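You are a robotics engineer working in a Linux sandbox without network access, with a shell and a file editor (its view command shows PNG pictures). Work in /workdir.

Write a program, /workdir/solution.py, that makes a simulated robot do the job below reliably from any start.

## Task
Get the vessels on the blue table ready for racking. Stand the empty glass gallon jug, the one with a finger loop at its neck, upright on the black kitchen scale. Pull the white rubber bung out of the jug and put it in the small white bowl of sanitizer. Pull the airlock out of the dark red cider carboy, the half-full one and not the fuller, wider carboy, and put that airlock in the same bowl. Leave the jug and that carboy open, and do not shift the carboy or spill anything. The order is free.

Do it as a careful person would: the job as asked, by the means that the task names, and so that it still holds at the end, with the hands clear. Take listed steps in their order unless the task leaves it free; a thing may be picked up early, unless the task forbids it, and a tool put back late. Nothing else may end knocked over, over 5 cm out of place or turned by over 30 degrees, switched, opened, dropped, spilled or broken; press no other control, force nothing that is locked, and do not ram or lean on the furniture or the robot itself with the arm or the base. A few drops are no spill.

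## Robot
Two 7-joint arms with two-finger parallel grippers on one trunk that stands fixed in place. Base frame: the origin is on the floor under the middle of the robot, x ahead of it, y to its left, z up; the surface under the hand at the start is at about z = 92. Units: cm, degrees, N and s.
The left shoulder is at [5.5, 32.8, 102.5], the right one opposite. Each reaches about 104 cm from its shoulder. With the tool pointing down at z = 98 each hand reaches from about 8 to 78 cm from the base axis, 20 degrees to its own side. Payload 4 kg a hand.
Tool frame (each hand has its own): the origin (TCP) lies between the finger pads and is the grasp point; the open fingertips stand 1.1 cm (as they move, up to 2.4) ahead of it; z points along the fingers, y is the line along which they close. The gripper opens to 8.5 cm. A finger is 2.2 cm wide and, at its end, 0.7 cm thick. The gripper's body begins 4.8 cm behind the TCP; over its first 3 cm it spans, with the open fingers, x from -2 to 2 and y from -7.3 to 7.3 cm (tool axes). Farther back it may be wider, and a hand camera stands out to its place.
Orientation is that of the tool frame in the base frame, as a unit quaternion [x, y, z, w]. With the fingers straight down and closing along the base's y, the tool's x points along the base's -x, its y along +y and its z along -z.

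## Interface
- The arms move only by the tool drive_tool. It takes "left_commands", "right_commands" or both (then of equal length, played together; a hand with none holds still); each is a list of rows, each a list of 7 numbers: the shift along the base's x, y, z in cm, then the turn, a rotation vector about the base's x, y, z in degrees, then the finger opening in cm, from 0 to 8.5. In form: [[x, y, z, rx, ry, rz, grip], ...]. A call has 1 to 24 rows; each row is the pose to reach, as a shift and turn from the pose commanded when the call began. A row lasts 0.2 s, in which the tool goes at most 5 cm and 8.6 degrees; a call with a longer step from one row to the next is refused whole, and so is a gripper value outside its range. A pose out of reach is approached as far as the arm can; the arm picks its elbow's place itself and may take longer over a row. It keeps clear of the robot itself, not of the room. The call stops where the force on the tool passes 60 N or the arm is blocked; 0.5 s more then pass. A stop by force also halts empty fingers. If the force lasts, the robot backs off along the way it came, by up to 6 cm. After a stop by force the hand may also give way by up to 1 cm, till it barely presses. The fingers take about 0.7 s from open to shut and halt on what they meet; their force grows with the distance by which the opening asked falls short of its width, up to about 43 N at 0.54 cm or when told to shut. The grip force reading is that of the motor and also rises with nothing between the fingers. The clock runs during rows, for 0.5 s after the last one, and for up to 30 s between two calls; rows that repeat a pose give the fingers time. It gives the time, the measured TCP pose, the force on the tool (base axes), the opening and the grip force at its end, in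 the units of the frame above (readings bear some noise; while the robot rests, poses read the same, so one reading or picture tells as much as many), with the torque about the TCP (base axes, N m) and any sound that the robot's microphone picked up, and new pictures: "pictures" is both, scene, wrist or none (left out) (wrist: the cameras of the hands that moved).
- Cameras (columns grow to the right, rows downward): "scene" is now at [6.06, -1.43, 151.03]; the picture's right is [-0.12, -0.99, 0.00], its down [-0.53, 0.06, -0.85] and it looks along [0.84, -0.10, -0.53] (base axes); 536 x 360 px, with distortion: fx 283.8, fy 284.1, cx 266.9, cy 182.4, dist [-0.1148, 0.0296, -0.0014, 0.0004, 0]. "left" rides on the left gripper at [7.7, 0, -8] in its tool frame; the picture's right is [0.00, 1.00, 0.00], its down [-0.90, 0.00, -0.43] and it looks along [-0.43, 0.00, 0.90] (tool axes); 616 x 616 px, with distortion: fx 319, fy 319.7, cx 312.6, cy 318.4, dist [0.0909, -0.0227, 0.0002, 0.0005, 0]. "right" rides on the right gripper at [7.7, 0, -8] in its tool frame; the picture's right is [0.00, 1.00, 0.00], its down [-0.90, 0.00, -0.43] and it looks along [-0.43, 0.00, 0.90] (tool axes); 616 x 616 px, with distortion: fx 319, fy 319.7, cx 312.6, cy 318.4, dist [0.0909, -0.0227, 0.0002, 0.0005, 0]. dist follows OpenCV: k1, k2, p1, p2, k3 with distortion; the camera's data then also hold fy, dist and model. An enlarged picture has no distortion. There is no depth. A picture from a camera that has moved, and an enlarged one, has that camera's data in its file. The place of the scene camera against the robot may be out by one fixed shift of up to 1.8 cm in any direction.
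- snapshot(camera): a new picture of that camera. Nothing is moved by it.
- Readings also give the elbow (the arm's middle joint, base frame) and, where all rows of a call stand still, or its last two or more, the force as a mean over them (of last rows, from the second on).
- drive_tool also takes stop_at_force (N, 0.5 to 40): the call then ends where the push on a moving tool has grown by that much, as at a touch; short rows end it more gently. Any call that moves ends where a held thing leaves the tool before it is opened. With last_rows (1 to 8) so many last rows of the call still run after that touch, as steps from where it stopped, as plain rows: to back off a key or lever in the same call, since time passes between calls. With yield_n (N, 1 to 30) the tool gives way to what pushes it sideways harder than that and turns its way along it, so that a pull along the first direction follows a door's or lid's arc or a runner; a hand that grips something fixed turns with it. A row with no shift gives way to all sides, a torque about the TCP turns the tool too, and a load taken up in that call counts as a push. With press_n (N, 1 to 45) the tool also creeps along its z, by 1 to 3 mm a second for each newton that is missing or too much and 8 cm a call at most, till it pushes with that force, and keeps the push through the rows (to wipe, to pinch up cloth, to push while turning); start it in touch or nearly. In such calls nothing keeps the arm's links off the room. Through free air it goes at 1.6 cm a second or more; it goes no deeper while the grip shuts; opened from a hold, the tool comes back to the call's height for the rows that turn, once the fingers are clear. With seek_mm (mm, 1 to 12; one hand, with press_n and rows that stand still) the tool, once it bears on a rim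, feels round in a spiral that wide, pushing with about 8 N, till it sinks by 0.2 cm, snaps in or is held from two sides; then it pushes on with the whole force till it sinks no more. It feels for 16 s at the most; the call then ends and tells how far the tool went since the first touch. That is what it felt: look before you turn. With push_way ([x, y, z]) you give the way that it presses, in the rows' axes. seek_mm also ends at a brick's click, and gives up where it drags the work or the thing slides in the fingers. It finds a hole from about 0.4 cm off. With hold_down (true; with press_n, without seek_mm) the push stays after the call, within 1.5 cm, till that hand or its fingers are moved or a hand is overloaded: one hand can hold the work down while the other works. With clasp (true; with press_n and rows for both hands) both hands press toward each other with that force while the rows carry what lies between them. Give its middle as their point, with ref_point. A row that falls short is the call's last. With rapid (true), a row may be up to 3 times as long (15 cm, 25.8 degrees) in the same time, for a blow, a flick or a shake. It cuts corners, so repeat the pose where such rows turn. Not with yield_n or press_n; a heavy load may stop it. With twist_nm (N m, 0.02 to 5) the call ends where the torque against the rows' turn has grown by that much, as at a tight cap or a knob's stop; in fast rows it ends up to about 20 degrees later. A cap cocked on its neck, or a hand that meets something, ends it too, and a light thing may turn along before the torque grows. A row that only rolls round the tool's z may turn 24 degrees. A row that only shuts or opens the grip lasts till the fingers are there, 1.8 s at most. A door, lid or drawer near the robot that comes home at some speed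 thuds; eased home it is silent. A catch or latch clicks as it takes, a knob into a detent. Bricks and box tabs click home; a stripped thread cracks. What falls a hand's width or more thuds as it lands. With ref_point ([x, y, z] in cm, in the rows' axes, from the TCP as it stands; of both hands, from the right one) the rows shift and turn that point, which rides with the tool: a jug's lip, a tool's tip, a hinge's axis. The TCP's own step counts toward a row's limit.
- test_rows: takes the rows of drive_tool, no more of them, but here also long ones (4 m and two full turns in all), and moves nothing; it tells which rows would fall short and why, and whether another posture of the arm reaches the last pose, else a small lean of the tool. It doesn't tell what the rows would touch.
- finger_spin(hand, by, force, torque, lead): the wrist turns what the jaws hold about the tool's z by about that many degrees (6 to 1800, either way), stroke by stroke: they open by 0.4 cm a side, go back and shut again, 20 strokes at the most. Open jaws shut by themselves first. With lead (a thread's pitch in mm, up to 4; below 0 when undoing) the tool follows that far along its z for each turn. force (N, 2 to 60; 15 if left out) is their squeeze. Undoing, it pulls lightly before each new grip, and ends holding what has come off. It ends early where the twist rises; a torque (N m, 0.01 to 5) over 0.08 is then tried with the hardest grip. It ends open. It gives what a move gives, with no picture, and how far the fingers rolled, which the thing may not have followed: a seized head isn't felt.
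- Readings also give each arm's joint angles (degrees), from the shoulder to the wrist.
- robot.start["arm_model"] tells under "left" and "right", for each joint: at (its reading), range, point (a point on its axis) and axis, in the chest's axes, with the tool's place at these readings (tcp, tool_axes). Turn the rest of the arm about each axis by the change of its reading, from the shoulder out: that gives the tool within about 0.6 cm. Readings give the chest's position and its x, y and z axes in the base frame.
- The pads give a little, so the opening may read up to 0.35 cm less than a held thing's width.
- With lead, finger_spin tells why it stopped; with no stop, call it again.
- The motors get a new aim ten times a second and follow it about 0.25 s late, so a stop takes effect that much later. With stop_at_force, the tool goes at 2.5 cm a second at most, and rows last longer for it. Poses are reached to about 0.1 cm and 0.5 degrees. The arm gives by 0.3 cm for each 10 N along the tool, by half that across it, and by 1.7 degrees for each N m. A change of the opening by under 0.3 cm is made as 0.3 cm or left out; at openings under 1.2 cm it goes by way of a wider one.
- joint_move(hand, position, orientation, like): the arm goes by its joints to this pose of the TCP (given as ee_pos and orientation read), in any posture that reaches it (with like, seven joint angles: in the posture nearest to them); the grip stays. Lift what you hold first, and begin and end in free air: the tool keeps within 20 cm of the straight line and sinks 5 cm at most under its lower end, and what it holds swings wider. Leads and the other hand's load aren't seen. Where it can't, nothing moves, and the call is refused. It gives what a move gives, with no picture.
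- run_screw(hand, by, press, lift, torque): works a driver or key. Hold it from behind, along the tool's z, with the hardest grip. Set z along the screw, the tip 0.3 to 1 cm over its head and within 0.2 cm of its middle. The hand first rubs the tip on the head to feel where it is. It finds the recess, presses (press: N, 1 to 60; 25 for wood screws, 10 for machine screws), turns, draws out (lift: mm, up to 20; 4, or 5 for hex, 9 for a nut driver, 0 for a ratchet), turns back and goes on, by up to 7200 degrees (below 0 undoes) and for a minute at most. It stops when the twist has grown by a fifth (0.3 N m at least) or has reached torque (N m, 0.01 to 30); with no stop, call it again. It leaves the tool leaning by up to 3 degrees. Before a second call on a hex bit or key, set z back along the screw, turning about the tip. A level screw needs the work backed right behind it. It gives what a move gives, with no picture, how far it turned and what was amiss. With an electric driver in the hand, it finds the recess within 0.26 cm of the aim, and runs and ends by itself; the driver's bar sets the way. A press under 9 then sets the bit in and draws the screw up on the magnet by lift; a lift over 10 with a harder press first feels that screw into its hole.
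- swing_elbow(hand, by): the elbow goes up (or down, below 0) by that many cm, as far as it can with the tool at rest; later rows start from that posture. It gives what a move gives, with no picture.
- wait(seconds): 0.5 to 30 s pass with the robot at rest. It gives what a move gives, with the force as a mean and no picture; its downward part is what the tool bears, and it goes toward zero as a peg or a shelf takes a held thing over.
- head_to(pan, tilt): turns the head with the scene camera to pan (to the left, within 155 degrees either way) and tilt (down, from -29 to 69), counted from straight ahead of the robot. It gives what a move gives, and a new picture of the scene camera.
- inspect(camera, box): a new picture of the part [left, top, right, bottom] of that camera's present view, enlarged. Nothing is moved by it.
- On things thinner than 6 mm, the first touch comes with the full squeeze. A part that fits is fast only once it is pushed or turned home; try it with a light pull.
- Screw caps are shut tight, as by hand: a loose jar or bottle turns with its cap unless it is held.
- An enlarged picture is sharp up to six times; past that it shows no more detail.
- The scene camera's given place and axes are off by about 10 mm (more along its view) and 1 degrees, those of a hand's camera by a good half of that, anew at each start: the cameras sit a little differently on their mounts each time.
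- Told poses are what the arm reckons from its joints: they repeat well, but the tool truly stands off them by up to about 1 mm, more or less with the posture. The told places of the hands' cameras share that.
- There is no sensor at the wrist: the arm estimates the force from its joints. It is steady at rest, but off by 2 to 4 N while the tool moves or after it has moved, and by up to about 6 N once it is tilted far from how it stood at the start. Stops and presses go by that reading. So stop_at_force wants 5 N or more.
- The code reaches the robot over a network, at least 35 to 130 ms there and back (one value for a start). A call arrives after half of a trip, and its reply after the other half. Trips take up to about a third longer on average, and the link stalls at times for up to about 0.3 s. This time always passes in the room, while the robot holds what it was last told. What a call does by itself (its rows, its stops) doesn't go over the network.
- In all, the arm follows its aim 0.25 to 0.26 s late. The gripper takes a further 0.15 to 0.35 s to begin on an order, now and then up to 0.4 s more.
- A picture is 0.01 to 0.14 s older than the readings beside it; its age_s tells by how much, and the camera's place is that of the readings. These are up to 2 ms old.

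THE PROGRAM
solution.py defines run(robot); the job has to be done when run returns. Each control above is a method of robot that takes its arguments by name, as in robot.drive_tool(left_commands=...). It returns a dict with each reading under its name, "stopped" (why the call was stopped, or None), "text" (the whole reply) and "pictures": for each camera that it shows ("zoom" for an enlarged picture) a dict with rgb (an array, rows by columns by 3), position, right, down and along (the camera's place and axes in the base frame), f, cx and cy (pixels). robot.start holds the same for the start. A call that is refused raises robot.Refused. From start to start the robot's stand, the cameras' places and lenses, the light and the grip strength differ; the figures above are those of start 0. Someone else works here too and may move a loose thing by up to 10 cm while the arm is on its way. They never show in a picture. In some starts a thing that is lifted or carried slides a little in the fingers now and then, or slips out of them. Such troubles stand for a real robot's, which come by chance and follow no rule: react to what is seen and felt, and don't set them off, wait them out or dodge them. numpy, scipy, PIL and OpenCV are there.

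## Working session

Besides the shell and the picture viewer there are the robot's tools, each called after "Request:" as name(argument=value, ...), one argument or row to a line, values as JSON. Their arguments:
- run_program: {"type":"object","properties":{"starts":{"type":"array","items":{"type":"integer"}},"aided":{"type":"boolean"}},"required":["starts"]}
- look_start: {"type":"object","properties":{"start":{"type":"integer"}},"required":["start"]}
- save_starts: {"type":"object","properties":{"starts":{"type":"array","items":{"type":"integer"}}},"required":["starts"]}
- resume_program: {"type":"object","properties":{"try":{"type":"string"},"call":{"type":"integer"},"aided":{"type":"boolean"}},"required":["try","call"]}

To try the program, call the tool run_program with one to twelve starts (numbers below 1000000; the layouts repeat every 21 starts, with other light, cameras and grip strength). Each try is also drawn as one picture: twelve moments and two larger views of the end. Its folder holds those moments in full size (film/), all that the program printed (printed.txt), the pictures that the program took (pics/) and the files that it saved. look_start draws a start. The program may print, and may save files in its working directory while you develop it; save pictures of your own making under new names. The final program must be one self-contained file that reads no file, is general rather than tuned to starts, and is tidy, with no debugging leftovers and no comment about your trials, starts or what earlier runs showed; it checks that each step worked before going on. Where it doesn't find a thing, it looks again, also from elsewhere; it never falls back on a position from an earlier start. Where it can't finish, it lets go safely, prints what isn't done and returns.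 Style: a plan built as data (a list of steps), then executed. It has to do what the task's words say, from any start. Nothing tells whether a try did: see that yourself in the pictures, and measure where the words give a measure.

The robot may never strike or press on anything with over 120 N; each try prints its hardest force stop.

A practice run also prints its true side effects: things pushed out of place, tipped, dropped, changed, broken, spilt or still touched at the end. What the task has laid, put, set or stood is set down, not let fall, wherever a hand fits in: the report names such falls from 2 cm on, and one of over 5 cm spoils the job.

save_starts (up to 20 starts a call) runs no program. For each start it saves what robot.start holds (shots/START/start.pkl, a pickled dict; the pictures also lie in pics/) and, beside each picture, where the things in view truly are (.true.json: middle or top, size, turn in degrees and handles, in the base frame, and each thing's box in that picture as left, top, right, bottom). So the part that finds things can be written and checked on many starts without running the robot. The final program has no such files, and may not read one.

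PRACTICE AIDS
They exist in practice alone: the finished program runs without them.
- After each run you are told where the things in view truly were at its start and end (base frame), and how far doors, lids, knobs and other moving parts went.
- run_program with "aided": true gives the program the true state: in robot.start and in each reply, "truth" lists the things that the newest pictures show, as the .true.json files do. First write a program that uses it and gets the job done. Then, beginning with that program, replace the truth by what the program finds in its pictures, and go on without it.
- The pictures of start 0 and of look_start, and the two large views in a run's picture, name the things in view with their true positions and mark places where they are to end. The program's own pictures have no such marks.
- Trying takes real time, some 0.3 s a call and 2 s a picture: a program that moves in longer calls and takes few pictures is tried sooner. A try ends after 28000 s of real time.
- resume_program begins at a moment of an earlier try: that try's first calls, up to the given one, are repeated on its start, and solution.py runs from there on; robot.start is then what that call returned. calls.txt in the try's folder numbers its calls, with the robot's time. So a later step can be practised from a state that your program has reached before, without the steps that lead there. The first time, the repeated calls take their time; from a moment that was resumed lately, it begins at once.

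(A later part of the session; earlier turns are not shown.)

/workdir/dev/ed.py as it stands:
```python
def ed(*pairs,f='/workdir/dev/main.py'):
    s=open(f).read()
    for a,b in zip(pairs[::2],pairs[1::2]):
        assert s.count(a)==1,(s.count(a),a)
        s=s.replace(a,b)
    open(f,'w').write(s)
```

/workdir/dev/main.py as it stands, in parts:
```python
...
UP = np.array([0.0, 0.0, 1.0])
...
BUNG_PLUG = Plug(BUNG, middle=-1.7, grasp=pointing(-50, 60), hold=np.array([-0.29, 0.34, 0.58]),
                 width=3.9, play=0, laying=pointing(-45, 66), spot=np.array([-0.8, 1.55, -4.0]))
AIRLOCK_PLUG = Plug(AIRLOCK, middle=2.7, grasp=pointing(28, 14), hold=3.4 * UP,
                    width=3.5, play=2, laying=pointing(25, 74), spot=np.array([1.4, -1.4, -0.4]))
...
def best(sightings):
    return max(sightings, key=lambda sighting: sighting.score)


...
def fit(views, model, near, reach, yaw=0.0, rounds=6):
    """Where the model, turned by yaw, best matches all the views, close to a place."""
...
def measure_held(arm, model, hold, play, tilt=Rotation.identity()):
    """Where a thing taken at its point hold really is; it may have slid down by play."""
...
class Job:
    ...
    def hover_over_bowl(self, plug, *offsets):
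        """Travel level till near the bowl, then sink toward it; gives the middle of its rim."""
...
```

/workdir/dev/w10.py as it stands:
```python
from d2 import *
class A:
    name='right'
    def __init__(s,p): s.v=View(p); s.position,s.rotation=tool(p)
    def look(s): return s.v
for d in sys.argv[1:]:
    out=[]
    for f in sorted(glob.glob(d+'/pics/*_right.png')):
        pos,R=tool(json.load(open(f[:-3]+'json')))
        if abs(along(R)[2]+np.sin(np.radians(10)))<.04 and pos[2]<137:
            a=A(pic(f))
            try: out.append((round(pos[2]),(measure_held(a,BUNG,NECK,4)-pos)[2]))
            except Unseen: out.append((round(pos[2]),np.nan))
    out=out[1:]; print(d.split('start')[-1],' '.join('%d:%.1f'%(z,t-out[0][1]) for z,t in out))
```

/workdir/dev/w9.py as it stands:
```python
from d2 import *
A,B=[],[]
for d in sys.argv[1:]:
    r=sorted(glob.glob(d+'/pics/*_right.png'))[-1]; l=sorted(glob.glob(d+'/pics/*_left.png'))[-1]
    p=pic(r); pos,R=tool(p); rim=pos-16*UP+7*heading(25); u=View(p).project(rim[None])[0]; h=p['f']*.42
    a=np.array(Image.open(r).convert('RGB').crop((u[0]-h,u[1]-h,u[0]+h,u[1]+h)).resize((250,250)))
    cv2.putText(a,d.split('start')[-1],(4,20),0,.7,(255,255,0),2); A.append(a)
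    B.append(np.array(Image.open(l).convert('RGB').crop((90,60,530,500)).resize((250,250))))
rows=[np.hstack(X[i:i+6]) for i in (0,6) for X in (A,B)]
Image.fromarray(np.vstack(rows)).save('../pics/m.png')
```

View /workdir/pics/m.png

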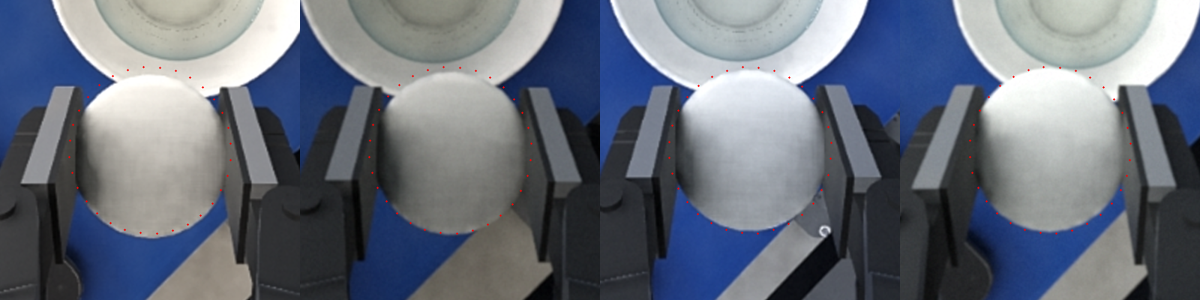

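```bash
cd /workdir/dev && python3 - <<'E'
from ed import ed
ed('''    reach = (1, 1, min(play, 1))
    sighting = best(fit([view], tilted, arm.position - tilt.apply(hold + slide * UP), reach)
''','''    sighting = best(fit([view], tilted, arm.position - tilt.apply(hold + slide * UP), (1, 1, 1))
''',
'''        self.hover_over_bowl(plug)
        origin = measure_held(arm, plug.model, plug.hold, plug.play, tilt)
        rest = plug.spot + arm.position - origin - tilt.apply(plug.middle * UP)
''','''        hold = tilt.apply(plug.hold)
        if plug.play:
            self.hover_over_bowl(plug)
            hold = arm.position - measure_held(arm, plug.model, plug.hold, plug.play, tilt)
        rest = plug.spot + hold - tilt.apply(plug.middle * UP)
''')
E
python3 -c "
from main import *
for P in BUNG_PLUG,AIRLOCK_PLUG:
    t=P.laying*P.grasp.inv(); print(P.spot+t.apply(P.hold-P.middle*UP))"; diff main_v3.py main.py; cp main.py main_v4.py; cp main.py ../solution.py
```

```text
[-0.94827729  1.69317891 -1.68578012]
[ 1.9494199  -1.14380129 -0.05      ]
593c593
<         return measure_held(self.right, BUNG, NECK, play=4)
---
>         return measure_held(self.right, BUNG, NECK, play=5)
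742,744c742,746
<         self.hover_over_bowl(plug)
<         origin = measure_held(arm, plug.model, plug.hold, plug.play, tilt)
<         rest = plug.spot + arm.position - origin - tilt.apply(plug.middle * UP)
---
>         hold = tilt.apply(plug.hold)
>         if plug.play:
>             self.hover_over_bowl(plug)
>             hold = arm.position - measure_held(arm, plug.model, plug.hold, plug.play, tilt)
>         rest = plug.spot + hold - tilt.apply(plug.middle * UP)
```

Request:
run_program(
  starts=[105,106,107,108,109,110,111,112,113,114,115,116],
)

```text
start 105: the program ran to its end; ended at 153 s after 97 calls; force stops 0; side effects: none; picture: runs/023_start105/film.png
truly, at the start (base frame, cm): gallon jug with bung middle [48.0, -32.0, 107.2], turned 90.0 degrees; kitchen scale pan top [42.2, 22.0, 93.8], turned 90.0 degrees; red cider carboy middle [71.7, -5.9, 113.4], turned 94.0 degrees; airlock middle [71.7, -5.9, 139.6], turned 94.0 degrees; weighing bowl middle [44.0, -5.0, 95.4], turned 90.0 degrees; rubber bung middle [48.0, -32.0, 122.9], turned 90.0 degrees; kitchen scale middle [44.0, 22.0, 92.9], turned 90.0 degrees; kitchen scale tare button middle [52.6, 27.5, 93.9], slid to -0.0 (shut 0.0, open 0.2); clear hose middle [51.6, 59.1, 92.6]
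truly, at the end (base frame, cm): gallon jug with bung middle [42.1, 22.5, 109.0], turned 120.0 degrees; kitchen scale pan top [42.2, 22.0, 93.8], turned 90.0 degrees; red cider carboy middle [71.7, -5.9, 113.4], turned 94.0 degrees; airlock middle [45.7, -5.8, 97.9], turned 99.0 degrees; weighing bowl middle [43.9, -4.8, 95.4], turned 87.0 degrees; clear hose middle [51.6, 59.1, 92.6]; kitchen scale tare button middle [52.6, 27.5, 93.9], slid to -0.0 (shut 0.0, open 0.2); kitchen scale middle [44.0, 22.0, 92.9], turned 90.0 degrees
truly, parts that move: kitchen scale tare button slides from 0 (shut) to 2 (open) mm: -0 at the start, -0 to -0 on the way, -0 at the end
Done: the jug stands on the scale; the bung and the airlock are in the bowl.

start 106: the program ran to its end; ended at 150 s after 100 calls; force stops 0; side effects: none; picture: runs/023_start106/film.png
truly, at the start (base frame, cm): gallon jug with bung middle [53.0, -32.0, 107.2], turned 90.0 degrees; kitchen scale pan top [47.2, 22.0, 93.8], turned 90.0 degrees; red cider carboy middle [76.7, -5.9, 113.4], turned 94.0 degrees; airlock middle [76.7, -5.9, 139.6], turned 94.0 degrees; weighing bowl middle [49.0, -5.0, 95.4], turned 90.0 degrees; rubber bung middle [53.0, -32.0, 122.9], turned 90.0 degrees; kitchen scale middle [49.0, 22.0, 92.9], turned 90.0 degrees; kitchen scale tare button middle [57.6, 27.5, 93.9], slid to -0.0 (shut 0.0, open 0.2); clear hose middle [56.6, 59.1, 92.6]; hose end middle [66.7, 12.7, 92.6], turned 155.0 degrees
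truly, at the end (base frame, cm): gallon jug with bung middle [47.1, 21.4, 109.0], turned 118.0 degrees; kitchen scale pan top [47.2, 22.0, 93.8], turned 90.0 degrees; red cider carboy middle [76.7, -5.9, 113.4], turned 94.0 degrees; airlock middle [50.8, -5.9, 97.8], turned 99.0 degrees; weighing bowl middle [49.0, -5.0, 95.4], turned 90.0 degrees; clear hose middle [56.6, 59.1, 92.6]; kitchen scale tare button middle [57.6, 27.5, 93.9], slid to -0.0 (shut 0.0, open 0.2); kitchen scale middle [49.0, 22.0, 92.9], turned 90.0 degrees
truly, parts that move: kitchen scale tare button slides from 0 (shut) to 2 (open) mm: -0 at the start, -0 to -0 on the way, -0 at the end
Done: the jug stands on the scale; the bung and the airlock are in the bowl.

start 107: the program ran to its end; ended at 152 s after 100 calls; force stops 0; side effects: none; picture: runs/023_start107/film.png
truly, at the start (base frame, cm): gallon jug with bung middle [53.0, -27.0, 107.2], turned 90.0 degrees; kitchen scale pan top [47.2, 27.0, 93.8], turned 90.0 degrees; red cider carboy middle [76.7, -0.9, 113.4], turned 94.0 degrees; airlock middle [76.7, -0.9, 139.6], turned 94.0 degrees; weighing bowl middle [49.0, 0.0, 95.4], turned 90.0 degrees; rubber bung middle [53.0, -27.0, 122.9], turned 90.0 degrees; kitchen scale middle [49.0, 27.0, 92.9], turned 90.0 degrees; kitchen scale tare button middle [57.6, 32.5, 93.9], slid to -0.0 (shut 0.0, open 0.2); hose end middle [66.7, 17.7, 92.6], turned 155.0 degrees; clear hose middle [56.6, 64.1, 92.6]
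truly, at the end (base frame, cm): gallon jug with bung middle [47.2, 27.0, 109.0], turned 119.0 degrees; kitchen scale pan top [47.2, 27.0, 93.8], turned 90.0 degrees; red cider carboy middle [76.7, -0.9, 113.4], turned 94.0 degrees; airlock middle [50.6, -1.0, 97.9], turned 99.0 degrees; weighing bowl middle [49.0, 0.0, 95.4], turned 90.0 degrees; clear hose middle [56.6, 64.1, 92.6]; kitchen scale tare button middle [57.6, 32.5, 93.9], slid to -0.0 (shut 0.0, open 0.2); kitchen scale middle [49.0, 27.0, 92.9], turned 90.0 degrees
truly, parts that move: kitchen scale tare button slides from 0 (shut) to 2 (open) mm: -0 at the start, -0 to -0 on the way, -0 at the end
Done: the jug stands on the scale; the bung and the airlock are in the bowl.

start 108: the program ran to its end; ended at 147 s after 96 calls; force stops 0; side effects: none; picture: runs/023_start108/film.png
truly, at the start (base frame, cm): gallon jug with bung middle [48.0, -32.0, 107.2], turned 90.0 degrees; kitchen scale pan top [42.2, 22.0, 93.8], turned 90.0 degrees; red cider carboy middle [71.7, -5.9, 113.4], turned 94.0 degrees; airlock middle [71.7, -5.9, 139.6], turned 94.0 degrees; weighing bowl middle [44.0, -5.0, 95.4], turned 90.0 degrees; rubber bung middle [48.0, -32.0, 122.9], turned 90.0 degrees; kitchen scale middle [44.0, 22.0, 92.9], turned 90.0 degrees; kitchen scale tare button middle [52.6, 27.5, 93.9], slid to -0.0 (shut 0.0, open 0.2); clear hose middle [51.6, 59.1, 92.6]
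truly, at the end (base frame, cm): gallon jug with bung middle [42.0, 22.1, 109.0], turned 120.0 degrees; kitchen scale pan top [42.2, 22.0, 93.8], turned 90.0 degrees; red cider carboy middle [71.7, -5.9, 113.4], turned 94.0 degrees; airlock middle [45.4, -5.9, 98.0], turned 100.0 degrees; weighing bowl middle [43.9, -4.9, 95.4], turned 88.0 degrees; clear hose middle [51.6, 59.1, 92.6]; kitchen scale tare button middle [52.6, 27.5, 93.9], slid to -0.0 (shut 0.0, open 0.2); kitchen scale middle [44.0, 22.0, 92.9], turned 90.0 degrees
truly, parts that move: kitchen scale tare button slides from 0 (shut) to 2 (open) mm: -0 at the start, -0 to -0 on the way, -0 at the end
Done: the jug stands on the scale; the bung and the airlock are in the bowl.

start 109: the program ran to its end; ended at 144 s after 98 calls; force stops 0; side effects: none; picture: runs/023_start109/film.png
truly, at the start (base frame, cm): gallon jug with bung middle [53.0, -32.0, 107.2], turned 90.0 degrees; kitchen scale pan top [47.2, 22.0, 93.8], turned 90.0 degrees; red cider carboy middle [76.7, -5.9, 113.4], turned 94.0 degrees; airlock middle [76.7, -5.9, 139.6], turned 94.0 degrees; weighing bowl middle [49.0, -5.0, 95.4], turned 90.0 degrees; rubber bung middle [53.0, -32.0, 122.9], turned 90.0 degrees; kitchen scale middle [49.0, 22.0, 92.9], turned 90.0 degrees; kitchen scale tare button middle [57.6, 27.5, 93.9], slid to -0.0 (shut 0.0, open 0.2); clear hose middle [56.6, 59.1, 92.6]; hose end middle [66.7, 12.7, 92.6], turned 155.0 degrees
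truly, at the end (base frame, cm): gallon jug with bung middle [47.7, 21.0, 109.0], turned 116.0 degrees; kitchen scale pan top [47.2, 22.0, 93.8], turned 90.0 degrees; red cider carboy middle [76.7, -5.9, 113.4], turned 94.0 degrees; airlock middle [50.7, -5.8, 97.8], turned 96.0 degrees; weighing bowl middle [49.0, -5.0, 95.4], turned 90.0 degrees; clear hose middle [56.6, 59.1, 92.6]; kitchen scale tare button middle [57.6, 27.5, 93.9], slid to -0.0 (shut 0.0, open 0.2); kitchen scale middle [49.0, 22.0, 92.9], turned 90.0 degrees
truly, parts that move: kitchen scale tare button slides from 0 (shut) to 2 (open) mm: -0 at the start, -0 to -0 on the way, -0 at the end
Done: the jug stands on the scale; the bung and the airlock are in the bowl.

start 110: the program ran to its end; ended at 145 s after 96 calls; force stops 0; side effects: none; picture: runs/023_start110/film.png
truly, at the start (base frame, cm): gallon jug with bung middle [53.0, -27.0, 107.2], turned 90.0 degrees; kitchen scale pan top [47.2, 27.0, 93.8], turned 90.0 degrees; red cider carboy middle [76.7, -0.9, 113.4], turned 94.0 degrees; airlock middle [76.7, -0.9, 139.6], turned 94.0 degrees; weighing bowl middle [49.0, 0.0, 95.4], turned 90.0 degrees; rubber bung middle [53.0, -27.0, 122.9], turned 90.0 degrees; kitchen scale middle [49.0, 27.0, 92.9], turned 90.0 degrees; kitchen scale tare button middle [57.6, 32.5, 93.9], slid to -0.0 (shut 0.0, open 0.2); hose end middle [66.7, 17.7, 92.6], turned 155.0 degrees; clear hose middle [56.6, 64.1, 92.6]
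truly, at the end (base frame, cm): gallon jug with bung middle [46.6, 27.2, 109.0], turned 121.0 degrees; kitchen scale pan top [47.2, 27.0, 93.8], turned 90.0 degrees; red cider carboy middle [76.7, -0.9, 113.4], turned 94.0 degrees; airlock middle [50.7, -0.9, 97.9], turned 102.0 degrees; weighing bowl middle [48.9, 0.0, 95.4], turned 89.0 degrees; clear hose middle [56.6, 64.1, 92.6]; kitchen scale tare button middle [57.6, 32.5, 93.9], slid to -0.0 (shut 0.0, open 0.2); kitchen scale middle [49.0, 27.0, 92.9], turned 90.0 degrees
truly, parts that move: kitchen scale tare button slides from 0 (shut) to 2 (open) mm: -0 at the start, -0 to -0 on the way, -0 at the end
Done: the jug stands on the scale; the bung and the airlock are in the bowl.

start 111: the program ran to its end; ended at 140 s after 98 calls; force stops 0; side effects: none; picture: runs/023_start111/film.png
truly, at the start (base frame, cm): gallon jug with bung middle [48.0, -32.0, 107.2], turned 90.0 degrees; kitchen scale pan top [42.2, 22.0, 93.8], turned 90.0 degrees; red cider carboy middle [71.7, -5.9, 113.4], turned 94.0 degrees; airlock middle [71.7, -5.9, 139.6], turned 94.0 degrees; weighing bowl middle [44.0, -5.0, 95.4], turned 90.0 degrees; rubber bung middle [48.0, -32.0, 122.9], turned 90.0 degrees; kitchen scale middle [44.0, 22.0, 92.9], turned 90.0 degrees; kitchen scale tare button middle [52.6, 27.5, 93.9], slid to -0.0 (shut 0.0, open 0.2); clear hose middle [51.6, 59.1, 92.6]
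truly, at the end (base frame, cm): gallon jug with bung middle [42.2, 21.1, 109.0], turned 121.0 degrees; kitchen scale pan top [42.2, 22.0, 93.8], turned 90.0 degrees; red cider carboy middle [71.7, -5.9, 113.4], turned 94.0 degrees; airlock middle [45.4, -5.9, 97.9], turned 101.0 degrees; weighing bowl middle [44.0, -5.0, 95.4], turned 90.0 degrees; clear hose middle [51.6, 59.1, 92.6]; kitchen scale tare button middle [52.6, 27.5, 93.9], slid to -0.0 (shut 0.0, open 0.2); kitchen scale middle [44.0, 22.0, 92.9], turned 90.0 degrees
truly, parts that move: kitchen scale tare button slides from 0 (shut) to 2 (open) mm: -0 at the start, -0 to -0 on the way, -0 at the end
Done: the jug stands on the scale; the bung and the airlock are in the bowl.

start 112: the program ran to its end; ended at 150 s after 97 calls; force stops 0; side effects: none; picture: runs/023_start112/film.png
truly, at the start (base frame, cm): gallon jug with bung middle [53.0, -32.0, 107.2], turned 90.0 degrees; kitchen scale pan top [47.2, 22.0, 93.8], turned 90.0 degrees; red cider carboy middle [76.7, -5.9, 113.4], turned 94.0 degrees; airlock middle [76.7, -5.9, 139.6], turned 94.0 degrees; weighing bowl middle [49.0, -5.0, 95.4], turned 90.0 degrees; rubber bung middle [53.0, -32.0, 122.9], turned 90.0 degrees; kitchen scale middle [49.0, 22.0, 92.9], turned 90.0 degrees; kitchen scale tare button middle [57.6, 27.5, 93.9], slid to -0.0 (shut 0.0, open 0.2); clear hose middle [56.6, 59.1, 92.6]; hose end middle [66.7, 12.7, 92.6], turned 155.0 degrees
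truly, at the end (base frame, cm): gallon jug with bung middle [47.7, 22.0, 109.0], turned 118.0 degrees; kitchen scale pan top [47.2, 22.0, 93.8], turned 90.0 degrees; red cider carboy middle [76.7, -5.9, 113.4], turned 94.0 degrees; airlock middle [50.6, -5.7, 97.8], turned 100.0 degrees; weighing bowl middle [49.0, -4.9, 95.4], turned 89.0 degrees; clear hose middle [56.6, 59.1, 92.6]; kitchen scale tare button middle [57.6, 27.5, 93.9], slid to -0.0 (shut 0.0, open 0.2); kitchen scale middle [49.0, 22.0, 92.9], turned 90.0 degrees
truly, parts that move: kitchen scale tare button slides from 0 (shut) to 2 (open) mm: -0 at the start, -0 to -0 on the way, -0 at the end
Done: the jug stands on the scale; the bung and the airlock are in the bowl.

start 113: the program ran to its end; ended at 142 s after 96 calls; force stops 0; side effects: none; picture: runs/023_start113/film.png
truly, at the start (base frame, cm): gallon jug with bung middle [53.0, -27.0, 107.2], turned 90.0 degrees; kitchen scale pan top [47.2, 27.0, 93.8], turned 90.0 degrees; red cider carboy middle [76.7, -0.9, 113.4], turned 94.0 degrees; airlock middle [76.7, -0.9, 139.6], turned 94.0 degrees; weighing bowl middle [49.0, 0.0, 95.4], turned 90.0 degrees; rubber bung middle [53.0, -27.0, 122.9], turned 90.0 degrees; kitchen scale middle [49.0, 27.0, 92.9], turned 90.0 degrees; kitchen scale tare button middle [57.6, 32.5, 93.9], slid to -0.0 (shut 0.0, open 0.2); hose end middle [66.7, 17.7, 92.6], turned 155.0 degrees; clear hose middle [56.6, 64.1, 92.6]
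truly, at the end (base frame, cm): gallon jug with bung middle [47.0, 26.7, 109.0], turned 117.0 degrees; kitchen scale pan top [47.2, 27.0, 93.8], turned 90.0 degrees; red cider carboy middle [76.7, -0.9, 113.4], turned 94.0 degrees; airlock middle [50.4, -0.8, 97.8], turned 97.0 degrees; weighing bowl middle [49.0, 0.0, 95.4], turned 90.0 degrees; clear hose middle [56.6, 64.1, 92.6]; kitchen scale tare button middle [57.6, 32.5, 93.9], slid to -0.0 (shut 0.0, open 0.2); kitchen scale middle [49.0, 27.0, 92.9], turned 90.0 degrees
truly, parts that move: kitchen scale tare button slides from 0 (shut) to 2 (open) mm: -0 at the start, -0 to -0 on the way, -0 at the end
Done: the jug stands on the scale; the bung and the airlock are in the bowl.

start 114: the program ran to its end; ended at 144 s after 97 calls; force stops 0; side effects: none; picture: runs/023_start114/film.png
truly, at the start (base frame, cm): gallon jug with bung middle [48.0, -32.0, 107.2], turned 90.0 degrees; kitchen scale pan top [42.2, 22.0, 93.8], turned 90.0 degrees; red cider carboy middle [71.7, -5.9, 113.4], turned 94.0 degrees; airlock middle [71.7, -5.9, 139.6], turned 94.0 degrees; weighing bowl middle [44.0, -5.0, 95.4], turned 90.0 degrees; rubber bung middle [48.0, -32.0, 122.9], turned 90.0 degrees; kitchen scale middle [44.0, 22.0, 92.9], turned 90.0 degrees; kitchen scale tare button middle [52.6, 27.5, 93.9], slid to -0.0 (shut 0.0, open 0.2); clear hose middle [51.6, 59.1, 92.6]
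truly, at the end (base frame, cm): gallon jug with bung middle [41.7, 22.4, 109.0], turned 119.0 degrees; kitchen scale pan top [42.2, 22.0, 93.8], turned 90.0 degrees; red cider carboy middle [71.7, -5.9, 113.4], turned 94.0 degrees; airlock middle [45.8, -5.9, 97.9], turned 99.0 degrees; weighing bowl middle [43.9, -4.9, 95.4], turned 89.0 degrees; clear hose middle [51.6, 59.1, 92.6]; kitchen scale tare button middle [52.6, 27.5, 93.9], slid to -0.0 (shut 0.0, open 0.2); kitchen scale middle [44.0, 22.0, 92.9], turned 90.0 degrees
truly, parts that move: kitchen scale tare button slides from 0 (shut) to 2 (open) mm: -0 at the start, -0 to -0 on the way, -0 at the end
Done: the jug stands on the scale; the bung and the airlock are in the bowl.

start 115: the program ran to its end; ended at 142 s after 97 calls; force stops 0; side effects: none; picture: runs/023_start115/film.png
truly, at the start (base frame, cm): gallon jug with bung middle [53.0, -32.0, 107.2], turned 90.0 degrees; kitchen scale pan top [47.2, 22.0, 93.8], turned 90.0 degrees; red cider carboy middle [76.7, -5.9, 113.4], turned 94.0 degrees; airlock middle [76.7, -5.9, 139.6], turned 94.0 degrees; weighing bowl middle [49.0, -5.0, 95.4], turned 90.0 degrees; rubber bung middle [53.0, -32.0, 122.9], turned 90.0 degrees; kitchen scale middle [49.0, 22.0, 92.9], turned 90.0 degrees; kitchen scale tare button middle [57.6, 27.5, 93.9], slid to -0.0 (shut 0.0, open 0.2); clear hose middle [56.6, 59.1, 92.6]
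truly, at the end (base frame, cm): gallon jug with bung middle [47.5, 21.8, 109.0], turned 118.0 degrees; kitchen scale pan top [47.2, 22.0, 93.8], turned 90.0 degrees; red cider carboy middle [76.7, -5.9, 113.4], turned 94.0 degrees; airlock middle [50.7, -5.9, 98.0], turned 109.0 degrees; weighing bowl middle [48.9, -4.8, 95.4], turned 88.0 degrees; clear hose middle [56.6, 59.1, 92.6]; kitchen scale tare button middle [57.6, 27.5, 93.9], slid to -0.0 (shut 0.0, open 0.2); kitchen scale middle [49.0, 22.0, 92.9], turned 90.0 degrees
truly, parts that move: kitchen scale tare button slides from 0 (shut) to 2 (open) mm: -0 at the start, -0 to -0 on the way, -0 at the end
Done: the jug stands on the scale; the bung and the airlock are in the bowl.

start 116: the program ran to its end; ended at 165 s after 104 calls; force stops 0; side effects: none; picture: runs/023_start116/film.png
truly, at the start (base frame, cm): gallon jug with bung middle [53.0, -27.0, 107.2], turned 90.0 degrees; kitchen scale pan top [47.2, 27.0, 93.8], turned 90.0 degrees; red cider carboy middle [76.7, -0.9, 113.4], turned 94.0 degrees; airlock middle [76.7, -0.9, 139.6], turned 94.0 degrees; weighing bowl middle [49.0, 0.0, 95.4], turned 90.0 degrees; rubber bung middle [53.0, -27.0, 122.9], turned 90.0 degrees; kitchen scale middle [49.0, 27.0, 92.9], turned 90.0 degrees; kitchen scale tare button middle [57.6, 32.5, 93.9], slid to -0.0 (shut 0.0, open 0.2); hose end middle [66.7, 17.7, 92.6], turned 155.0 degrees; clear hose middle [56.6, 64.1, 92.6]
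truly, at the end (base frame, cm): gallon jug with bung middle [47.3, 26.3, 109.0], turned 120.0 degrees; kitchen scale pan top [47.2, 27.0, 93.8], turned 90.0 degrees; red cider carboy middle [76.7, -0.9, 113.4], turned 94.0 degrees; airlock middle [50.6, -0.9, 97.9], turned 105.0 degrees; weighing bowl middle [49.0, 0.0, 95.4], turned 89.0 degrees; clear hose middle [56.6, 64.1, 92.6]; kitchen scale tare button middle [57.6, 32.5, 93.9], slid to -0.0 (shut 0.0, open 0.2); kitchen scale middle [49.0, 27.0, 92.9], turned 90.0 degrees
truly, parts that move: kitchen scale tare button slides from 0 (shut) to 2 (open) mm: -0 at the start, -0 to -0 on the way, -0 at the end
Done: the jug stands on the scale; the bung and the airlock are in the bowl.
```

```bash
cd /workdir/dev && python3 w9.py ../runs/023* ; python3 w10.py ../runs/023*; cd /workdir; cmp solution.py dev/main.py && echo same; wc -l solution.py
```

```text
105 120:0.0 120:0.0 131:-0.0 131:-0.0 131:-0.0 131:-0.1 122:-0.1
106 120:0.0 120:-0.0 131:0.1 131:0.1 131:0.1 131:-0.1 122:-0.0
107 120:0.0 120:-0.0 131:-0.5 131:-0.4 131:-0.5 131:-1.0 123:-1.3
108 120:0.0 120:0.0 131:0.0 131:0.0 131:0.0 131:-0.1 122:-0.1
109 120:0.0 120:0.0 131:-0.0 131:-0.0 131:-0.0 131:0.0 122:0.1
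110 120:0.0 120:0.0 131:0.0 131:0.0 131:0.0 131:-0.1 122:-0.4
111 120:0.0 120:-0.0 131:-0.5 131:-0.5 131:-0.5 131:-0.6 123:-0.6
112 120:0.0 120:0.0 131:-0.1 131:-0.1 131:-0.1 131:-0.2 122:-0.1
113 120:0.0 120:0.0 131:-0.0 131:-0.0 131:-0.0 131:-0.2 122:-0.1
114 120:0.0 120:0.0 131:0.0 131:0.0 131:0.0 131:-0.1 122:-0.1
115 120:0.0 120:-0.0 131:-0.2 131:-0.2 131:-0.2 131:-0.1 122:-0.1
116 120:0.0 120:0.0 131:-0.8 121:-0.8 120:0.0 130:-0.0 130:-0.5 122:-0.5
same
840 solution.py
```

```bash
cd /workdir; cat solution.py | sed -n 1,440p
```

```text
"""Get the vessels on the blue table ready for racking.

The right hand stands the jug on the scale and steadies it while the left hand pulls the bung
and sets it in the bowl. The right hand then lays the cider carboy's airlock beside the bung.
Things are found by fitting the outlines of simple solids to the pictures.
Units are cm, degrees and N, in the base frame. The list of steps, PLAN, is at the end.
"""
from dataclasses import dataclass, replace
from itertools import cycle, product
from math import ceil
from typing import Callable, NamedTuple, Optional

import cv2
import numpy as np
from numpy.linalg import norm
from scipy.spatial.transform import Rotation

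UP = np.array([0.0, 0.0, 1.0])
TABLE = 92.0
TRAVEL_HEIGHT = TABLE + 42
WORKSPACE = (60, 0)
WORKSPACE_REACH = (32, 72)
ATTEMPTS = 5

NECK = -4.5 * UP        # where the jug is held, from the top of its seated bung
NECK_WIDTH = 4.35
ALLOWED_SLIDE = 0.7
RIM_CLEARANCE = 4.0     # under the carried jug, over the bowl
CARBOY_BERTH = 24.0     # between the axes of the carried jug and the carboy
ARM_GIVE = 0.06         # cm for each N of vertical load on a level hand

HEAD_LOOKOUTS = [(0, 35), (35, 35), (-35, 35)]                  # pan, tilt
HAND_LOOKOUTS = [(45, 48, -40), (40, 38, -15), (42, 48, -65)]   # x, y, yaw; mirrored on the right
AIRLOCK_LOOKOUTS = [46, 30, 15]                                 # yaw

RIGHT_SHOULDER = np.array([5.5, -32.8, 102.5])
ELBOW_OUT = [-90, 35, -95, 60, -15, 100, 60]
# The corners of an open finger's pad, in the tool frame.
PAD = np.array(list(product((-1.05, 1.05), (4.25, 4.88), (-2.65, 1.0))))


class Setback(Exception):
    """A step did not work out."""


class Unseen(Setback):
    """The pictures do not show a thing."""


# ---------------------------------------------------------------- geometry

def level(vector):
    return np.array([vector[0], vector[1], 0.0])


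def at_height(point, z):
    return level(point) + z * UP


def unit(vector):
    return vector / max(norm(vector), 1e-9)


def spin(yaw):
    return Rotation.from_euler("z", yaw, degrees=True)


def heading(yaw):
    return spin(yaw).apply([1.0, 0.0, 0.0])


def bearing(vector):
    return np.degrees(np.arctan2(vector[1], vector[0]))


def pointing(yaw, pitch):
    """The tool's rotation with the fingers toward yaw, pitched down, and the camera on top."""
    return Rotation.from_euler("ZYZ", [yaw, 90 + pitch, 180], degrees=True)


def along(rotation):
    return rotation.apply([0.0, 0.0, 1.0])


def lathe(*profile):
    """Points on a round solid, from its (radius, z) profile."""
    angles = np.linspace(0, 2 * np.pi, 48, endpoint=False)
    return np.array([(r * np.cos(a), r * np.sin(a), z) for r, z in profile for a in angles])


def slab(length, width, corner, *heights):
    """Points on a plate with rounded corners."""
    rings = lathe(*[(corner, z) for z in heights])
    return rings + np.sign(rings) * [length / 2 - corner, width / 2 - corner, 0]


# ---------------------------------------------------------------- the things

@dataclass(frozen=True, eq=False)
class Model:
    """What a thing looks like."""
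    name: str
    parts: list             # convex solids, as points round the thing's origin
    height: float           # of that origin over the table
    layer: str              # the layer of a View in which the thing stands out
    grain: float            # how closely the solids match it
    least_score: float
    yaws: range = range(1)


# The bung and the airlock have their origin at the top of their white stopper.
STOPPER = lathe((1.8, 0), (2.0, -0.3), (1.55, -3.4))
STOPPER_HEAD = lathe((1.8, 0), (2.0, -0.3), (1.75, -2.1))
STOPPER_ANY_WAY_UP = lathe(*[(1.9 * np.cos(a), 1.9 * np.sin(a)) for a in np.linspace(-1.3, 1.3, 7)])
AIRLOCK_CAP = lathe((1.9, 8.8), (1.9, 7.9))

BUNG = Model("jug's bung", [STOPPER], 32.55, "pale", 0.1, 0.75)
AIRLOCK = Model("airlock", [STOPPER_HEAD, AIRLOCK_CAP], 44.9, "pale", 0.2, 0.55)
SOAKING_STOPPER = Model("stopper", [STOPPER_ANY_WAY_UP], 3.8, "pale", 0.25, 0.42)
BOWL = Model("bowl", [lathe((7.5, -0.1), (6.8, -3), (4, -6.8))], 6.8, "white", 0.28, 0.42)
CARBOY = Model("half-full carboy", [lathe((10.6, 0.7), (11.4, 2.5), (11.4, 19.2))],
               0.0, "dark", 0.8, 0.4)
SCALE = Model("scale", [slab(22, 17, 2, -0.1, -1.5)], 1.8, "solid", 0.35, 0.5, range(0, 180, 18))
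DISPLAY = Model("scale's display", [slab(2.4, 6, 0.1, 0)], 1.8, "pale", 0.2, 0.6)
DISPLAY_OFFSET = 8.7    # along the scale, from its middle
PAN_OFFSET = -1.8
LOADED_WRITING = 4.3    # a weight in grams is written longer than this, a zero shorter


@dataclass(frozen=True, eq=False)
class Plug:
    """A thing that goes from a vessel's mouth into the bowl."""
    model: Model
    middle: float           # height of its middle over its origin
    grasp: Rotation         # of the hand at the vessel
    hold: np.ndarray        # the grasp point, from its origin
    width: float            # between the fingers
    play: int               # how far it can slide down and still be held
    laying: Rotation        # of the hand in the bowl
    spot: np.ndarray        # where its middle comes to rest, from the middle of the bowl's rim


BUNG_PLUG = Plug(BUNG, middle=-1.7, grasp=pointing(-50, 60), hold=np.array([-0.29, 0.34, 0.58]),
                 width=3.9, play=0, laying=pointing(-45, 66), spot=np.array([-0.8, 1.55, -4.0]))
AIRLOCK_PLUG = Plug(AIRLOCK, middle=2.7, grasp=pointing(28, 14), hold=3.4 * UP,
                    width=3.5, play=2, laying=pointing(25, 74), spot=np.array([1.4, -1.4, -0.4]))


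# ---------------------------------------------------------------- vision

class Sighting(NamedTuple):
    score: float
    place: np.ndarray
    yaw: float = 0.0


def best(sightings):
    return max(sightings, key=lambda sighting: sighting.score)


class View:
    """A picture and its camera. Its layers are high on a kind of thing and low around it."""

    def __init__(self, picture, correction=0.0):
        self.origin = np.asarray(picture["position"]) + correction
        self.axes = np.array([picture["right"], picture["down"], picture["along"]])
        self.focal = np.array([picture["f"], picture.get("fy", picture["f"])])
        self.centre = np.array([picture["cx"], picture["cy"]])
        self.k1, self.k2 = picture.get("dist", (0, 0))[:2]
        red, green, blue = cv2.split(cv2.GaussianBlur(np.float32(picture["rgb"]), (0, 0), 0.7))
        not_blue = 1 - np.clip(((blue - red) / (blue + red + 20) - 0.12) / 0.25, 0, 1)
        grey = np.minimum(np.minimum(red, green), blue)
        self.layers = {"solid": not_blue,
                       "white": not_blue * np.clip(grey / 110, 0, 1),
                       "dark": not_blue * np.clip((80 - green) / 40, 0, 1),
                       "pale": 2.5 * np.log(grey + 30)}
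        self.blurred = {}

    def project(self, points):
        local = (points - self.origin) @ self.axes.T
        xy = local[..., :2] / np.maximum(local[..., 2:], 0.1)
        r2 = np.minimum((xy ** 2).sum(-1, keepdims=True), 2.5)
        return xy * (1 + self.k1 * r2 + self.k2 * r2 ** 2) * self.focal + self.centre

    def sample(self, layer, pixels, blur):
        """The blurred layer at these pixels; NaN outside the picture."""
        blur = min(round(2 * blur) / 2, 12)
        if (layer, blur) not in self.blurred:
            self.blurred[layer, blur] = cv2.GaussianBlur(self.layers[layer], (0, 0), blur)
        return cv2.remap(self.blurred[layer, blur], np.float32(np.clip(pixels, -9, 9999)), None,
                         cv2.INTER_LINEAR, borderMode=cv2.BORDER_CONSTANT, borderValue=np.nan)

    def outline(self, solid, count=64):
        """Points of a convex solid spread along its silhouette, and the outward normals there."""
        pixels = self.project(solid)
        hull = cv2.convexHull(np.float32(pixels), returnPoints=False).ravel()
        hull = np.append(hull, hull[0])
        edges = np.diff(pixels[hull], axis=0)
        lengths = norm(edges, axis=1) + 1e-9
        arc = np.append(0, np.cumsum(lengths))
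        stops = (np.arange(count) + 0.5) / count * arc[-1]
        points = np.column_stack([np.interp(stops, arc, axis) for axis in solid[hull].T])
        normals = edges[:, ::-1] * [1, -1] / lengths[:, None]
        return points, normals[np.searchsorted(arc, stops) - 1]

    def contrast(self, layer, outline, shifts, gap):
        """For each shift of the outline, how clearly the layer falls off across it (up to 1)."""
        points, normals = outline
        gap = max(1.5, gap * self.focal[0] / norm(points.mean(0) - self.origin))
        pixels = self.project(points + shifts[:, None])
        inside = self.sample(layer, pixels - gap * normals, gap / 2)
        outside = self.sample(layer, pixels + gap * normals, gap / 2)
        return np.nan_to_num(np.tanh(2 * (inside - outside))).mean(1)


def grid(reach, step):
    counts = np.round(np.divide(reach, step))
    return step * np.array(list(product(*[np.arange(-n, n + 1) for n in counts])))


def climb(score, start, reach, grain, rounds=6):
    """The highest score round the start and its place, on ever finer grids."""
    place, step = np.array(start, float), 4 * grain
    for _ in range(rounds):
        shifts = grid(reach, step)
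        scores = score(place, shifts, max(step, grain))
        place = place + shifts[scores.argmax()]
        reach, step = np.minimum(reach, 1.5 * step), step / 2
    return float(scores.max()), place


def fit(views, model, near, reach, yaw=0.0, rounds=6):
    """Where the model, turned by yaw, best matches all the views, close to a place."""
    parts = [spin(yaw).apply(part) for part in model.parts]

    def score(place, shifts, gap):
        return np.mean([view.contrast(model.layer, view.outline(part + place), shifts, gap)
                        for view in views for part in parts], axis=0)

    return Sighting(*climb(score, near, reach, model.grain, rounds), yaw)


def search(views, model, middle, reach):
    """The model's best match at any yaw, in a wide level area."""
    rough = [fit(views, model, middle + tile, (4, 4, 0), yaw, rounds=1)
             for tile in grid((*reach, 0), 8) for yaw in model.yaws]
    rough.sort(key=lambda sighting: -sighting.score)
    turns = range(-9, 10, 3) if len(model.yaws) > 1 else [0]
    return best(fit(views, model, guess.place, (2, 2, 0), guess.yaw + turn)
                for guess in rough[:8] for turn in turns)


def measure_held(arm, model, hold, play, tilt=Rotation.identity()):
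    """Where a thing taken at its point hold really is; it may have slid down by play."""
    view, tilted = arm.look(), replace(model, parts=[tilt.apply(part) for part in model.parts])
    sighting = best(fit([view], tilted, arm.position - tilt.apply(hold + slide * UP), (1, 1, 1))
                    for slide in range(play + 1))
    if sighting.score < 0.5 * model.least_score:
        raise Unseen(f"the {model.name} is not seen in the {arm.name} hand")
    return sighting.place


def count_stoppers(view, rim):
    """How many white stoppers lie in the bowl that has this middle of its rim."""
    model, places = SOAKING_STOPPER, []
    for offset in grid((3, 3, 0), 3):
        score, place, _ = fit([view], model, at_height(rim + offset, TABLE + model.height),
                              (1, 1, 0))
        new = all(norm(place - other) > 2.8 for other in places)
        if new and score >= model.least_score and norm(level(place - rim)) < 5.2:
            places.append(place)
    return len(places)


def writing_length(view, display):
    """From the first to the last dark stroke on the scale's display."""
    across, lengthwise = np.meshgrid(np.linspace(-0.5, 0.5, 7), np.linspace(-2.5, 2.5, 51))
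    points = np.stack([across, lengthwise, 0 * across], -1) @ spin(display.yaw).as_matrix().T
    paleness = view.sample("pale", view.project(display.place + points), 0.5)
    inked = lengthwise[paleness < paleness.max() - 0.5]
    return np.ptp(inked) if inked.size else 0.0


# ---------------------------------------------------------------- the robot

class Link:
    """The robot and its newest readings."""

    def __init__(self, robot):
        self.robot = robot
        self.readings = dict(robot.start)

    def call(self, control, **arguments):
        try:
            reply = getattr(self.robot, control)(**arguments)
        except self.robot.Refused as refusal:
            raise Setback(f"{control} was refused: {refusal}") from refusal
        self.readings.update(reply)
        return reply


class Arm:
    """One arm with its gripper and camera."""
    OPEN = 8.5
    MOST_ROWS = 24

    def __init__(self, link, name):
        self.link, self.name = link, name
        self.side = 1 if name == "left" else -1
        self.opening = self.OPEN
        self.held_width = 0.0
        self.taken_from = None      # the pose at which the held thing last stood by itself
        self.camera_error = np.zeros(3)
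        self.pad_views = [self.pad_view(link.readings["pictures"][name])]

    @property
    def position(self):
        return np.array(self.link.readings[f"{self.name}_ee_pos"])

    @property
    def rotation(self):
        return Rotation.from_quat(self.link.readings[f"{self.name}_orientation"])

    @property
    def load(self):
        """The downward force on the hand."""
        return -self.link.readings[f"{self.name}_force"][2]

    @property
    def width(self):
        return self.link.readings[f"{self.name}_width"]

    @property
    def holding(self):
        return self.held_width > 1.5

    # ---- camera

    def picture(self):
        return self.link.call("snapshot", camera=self.name)["pictures"][self.name]

    def look(self):
        return View(self.picture(), self.rotation.apply(self.camera_error))

    def lookout_pose(self, lookout=HAND_LOOKOUTS[0]):
        x, y, yaw = lookout
        return np.array([x, y * self.side, TRAVEL_HEIGHT]), pointing(yaw * self.side, 35)

    def pad_view(self, picture):
        """A view, the tool's rotation, and the free edges of both open finger pads."""
        view, edges = View(picture), []
        for side in (-1, 1):
            points, normals = view.outline(self.position + self.rotation.apply(PAD * [1, side, 1]))
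            x, _, z = self.rotation.inv().apply(points - self.position).T
            free = (z > 0.4) | ((x < -1) & (z > -1.5))
            edges.append((points[free], normals[free]))
        return view, self.rotation, edges

    def calibrate(self):
        """Measure how far the camera sits off its told place, by the pads against the table."""
        def score(error, shifts, gap):
            return np.max([[view.contrast("solid", edge, -rotation.apply(error + shifts), gap)
                            for edge in edges]
                           for view, rotation, edges in self.pad_views], axis=0).mean(0)

        for lookout in HAND_LOOKOUTS:
            self.move(*self.lookout_pose(lookout))
            self.pad_views.append(self.pad_view(self.picture()))
            quality, self.camera_error = climb(score, np.zeros(3), (2, 2, 2), 0.06)
            if quality > 0.45:
                return
        raise Unseen(f"the {self.name} camera does not show its finger pads")

    # ---- moves

    def rows(self, shift, count, turn=(0, 0, 0)):
        """The first of so many equal rows, as many as one call takes."""
        return [[*map(float, np.append(shift, turn) * (row + 1) / count), self.opening]
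                for row in range(min(count, self.MOST_ROWS))]

    def play(self, rows, **options):
        return self.link.call("drive_tool", **{f"{self.name}_commands": rows}, **options)

    def drive(self, rows, **options):
        """Play rows and make sure that nothing was lost; gives the reason if they were stopped."""
        held = self.holding
        stopped = self.play(rows, **options)["stopped"]
        self.feel()
        if held and not self.holding:
            raise Setback(f"the {self.name} hand lost what it held")
        return stopped

    def move(self, position, rotation=None, step=4.0):
        """Go straight to a pose, by so many cm a row, and make sure of having got there."""
        rotation = self.rotation if rotation is None else rotation
        for slack in (0.1, 1.0, 1.0, 1.0):
            shift = position - self.position
            turn = (rotation * self.rotation.inv()).as_rotvec(degrees=True)
            if norm(shift) < slack and norm(turn) < 4 * slack:
                return
            count = ceil(max(norm(shift) / step, norm(turn) / 8))
            stopped = self.drive(self.rows(shift, count, turn))
            if stopped:
                raise Setback(stopped)
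        raise Setback(f"the {self.name} hand does not reach {np.round(position)}")

    def swing(self, position, rotation):
        """Go to a pose in free air by the joints, ending with the elbow out."""
        self.link.call("joint_move", hand=self.name, position=position.tolist(),
                       orientation=rotation.as_quat().tolist(), like=ELBOW_OUT)
        if norm(position - self.position) > 1:
            raise Setback(f"the {self.name} arm was held up")

    def touch_down(self, distance, force):
        """Sink slowly until something pushes back with this force."""
        if not self.drive(self.rows(-distance * UP, ceil(distance / 0.3)), stop_at_force=force):
            raise Setback(f"the {self.name} hand felt nothing under it")

    def park(self):
        """Take the empty hand back along its fingers, up, and out to its own side."""
        position, rotation = self.lookout_pose()
        if abs(self.position[2] - TRAVEL_HEIGHT) > 2:
            self.move(self.position - 10 * along(self.rotation), step=2)
        self.opening = self.OPEN
        try:
            if self.position[2] < TRAVEL_HEIGHT - 3:
                self.move(at_height(self.position, TRAVEL_HEIGHT - 1),
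                          pointing(bearing(along(self.rotation)), 25))
            self.move(position, rotation)
        except Setback:
            if norm(level(position - self.position)) > 15:
                raise
            self.swing(position, rotation)

    # ---- fingers

    def set_opening(self, opening):
        self.opening = opening
        self.play(self.rows(np.zeros(3), 2))
        self.held_width = self.width if opening == 0 else 0.0
```

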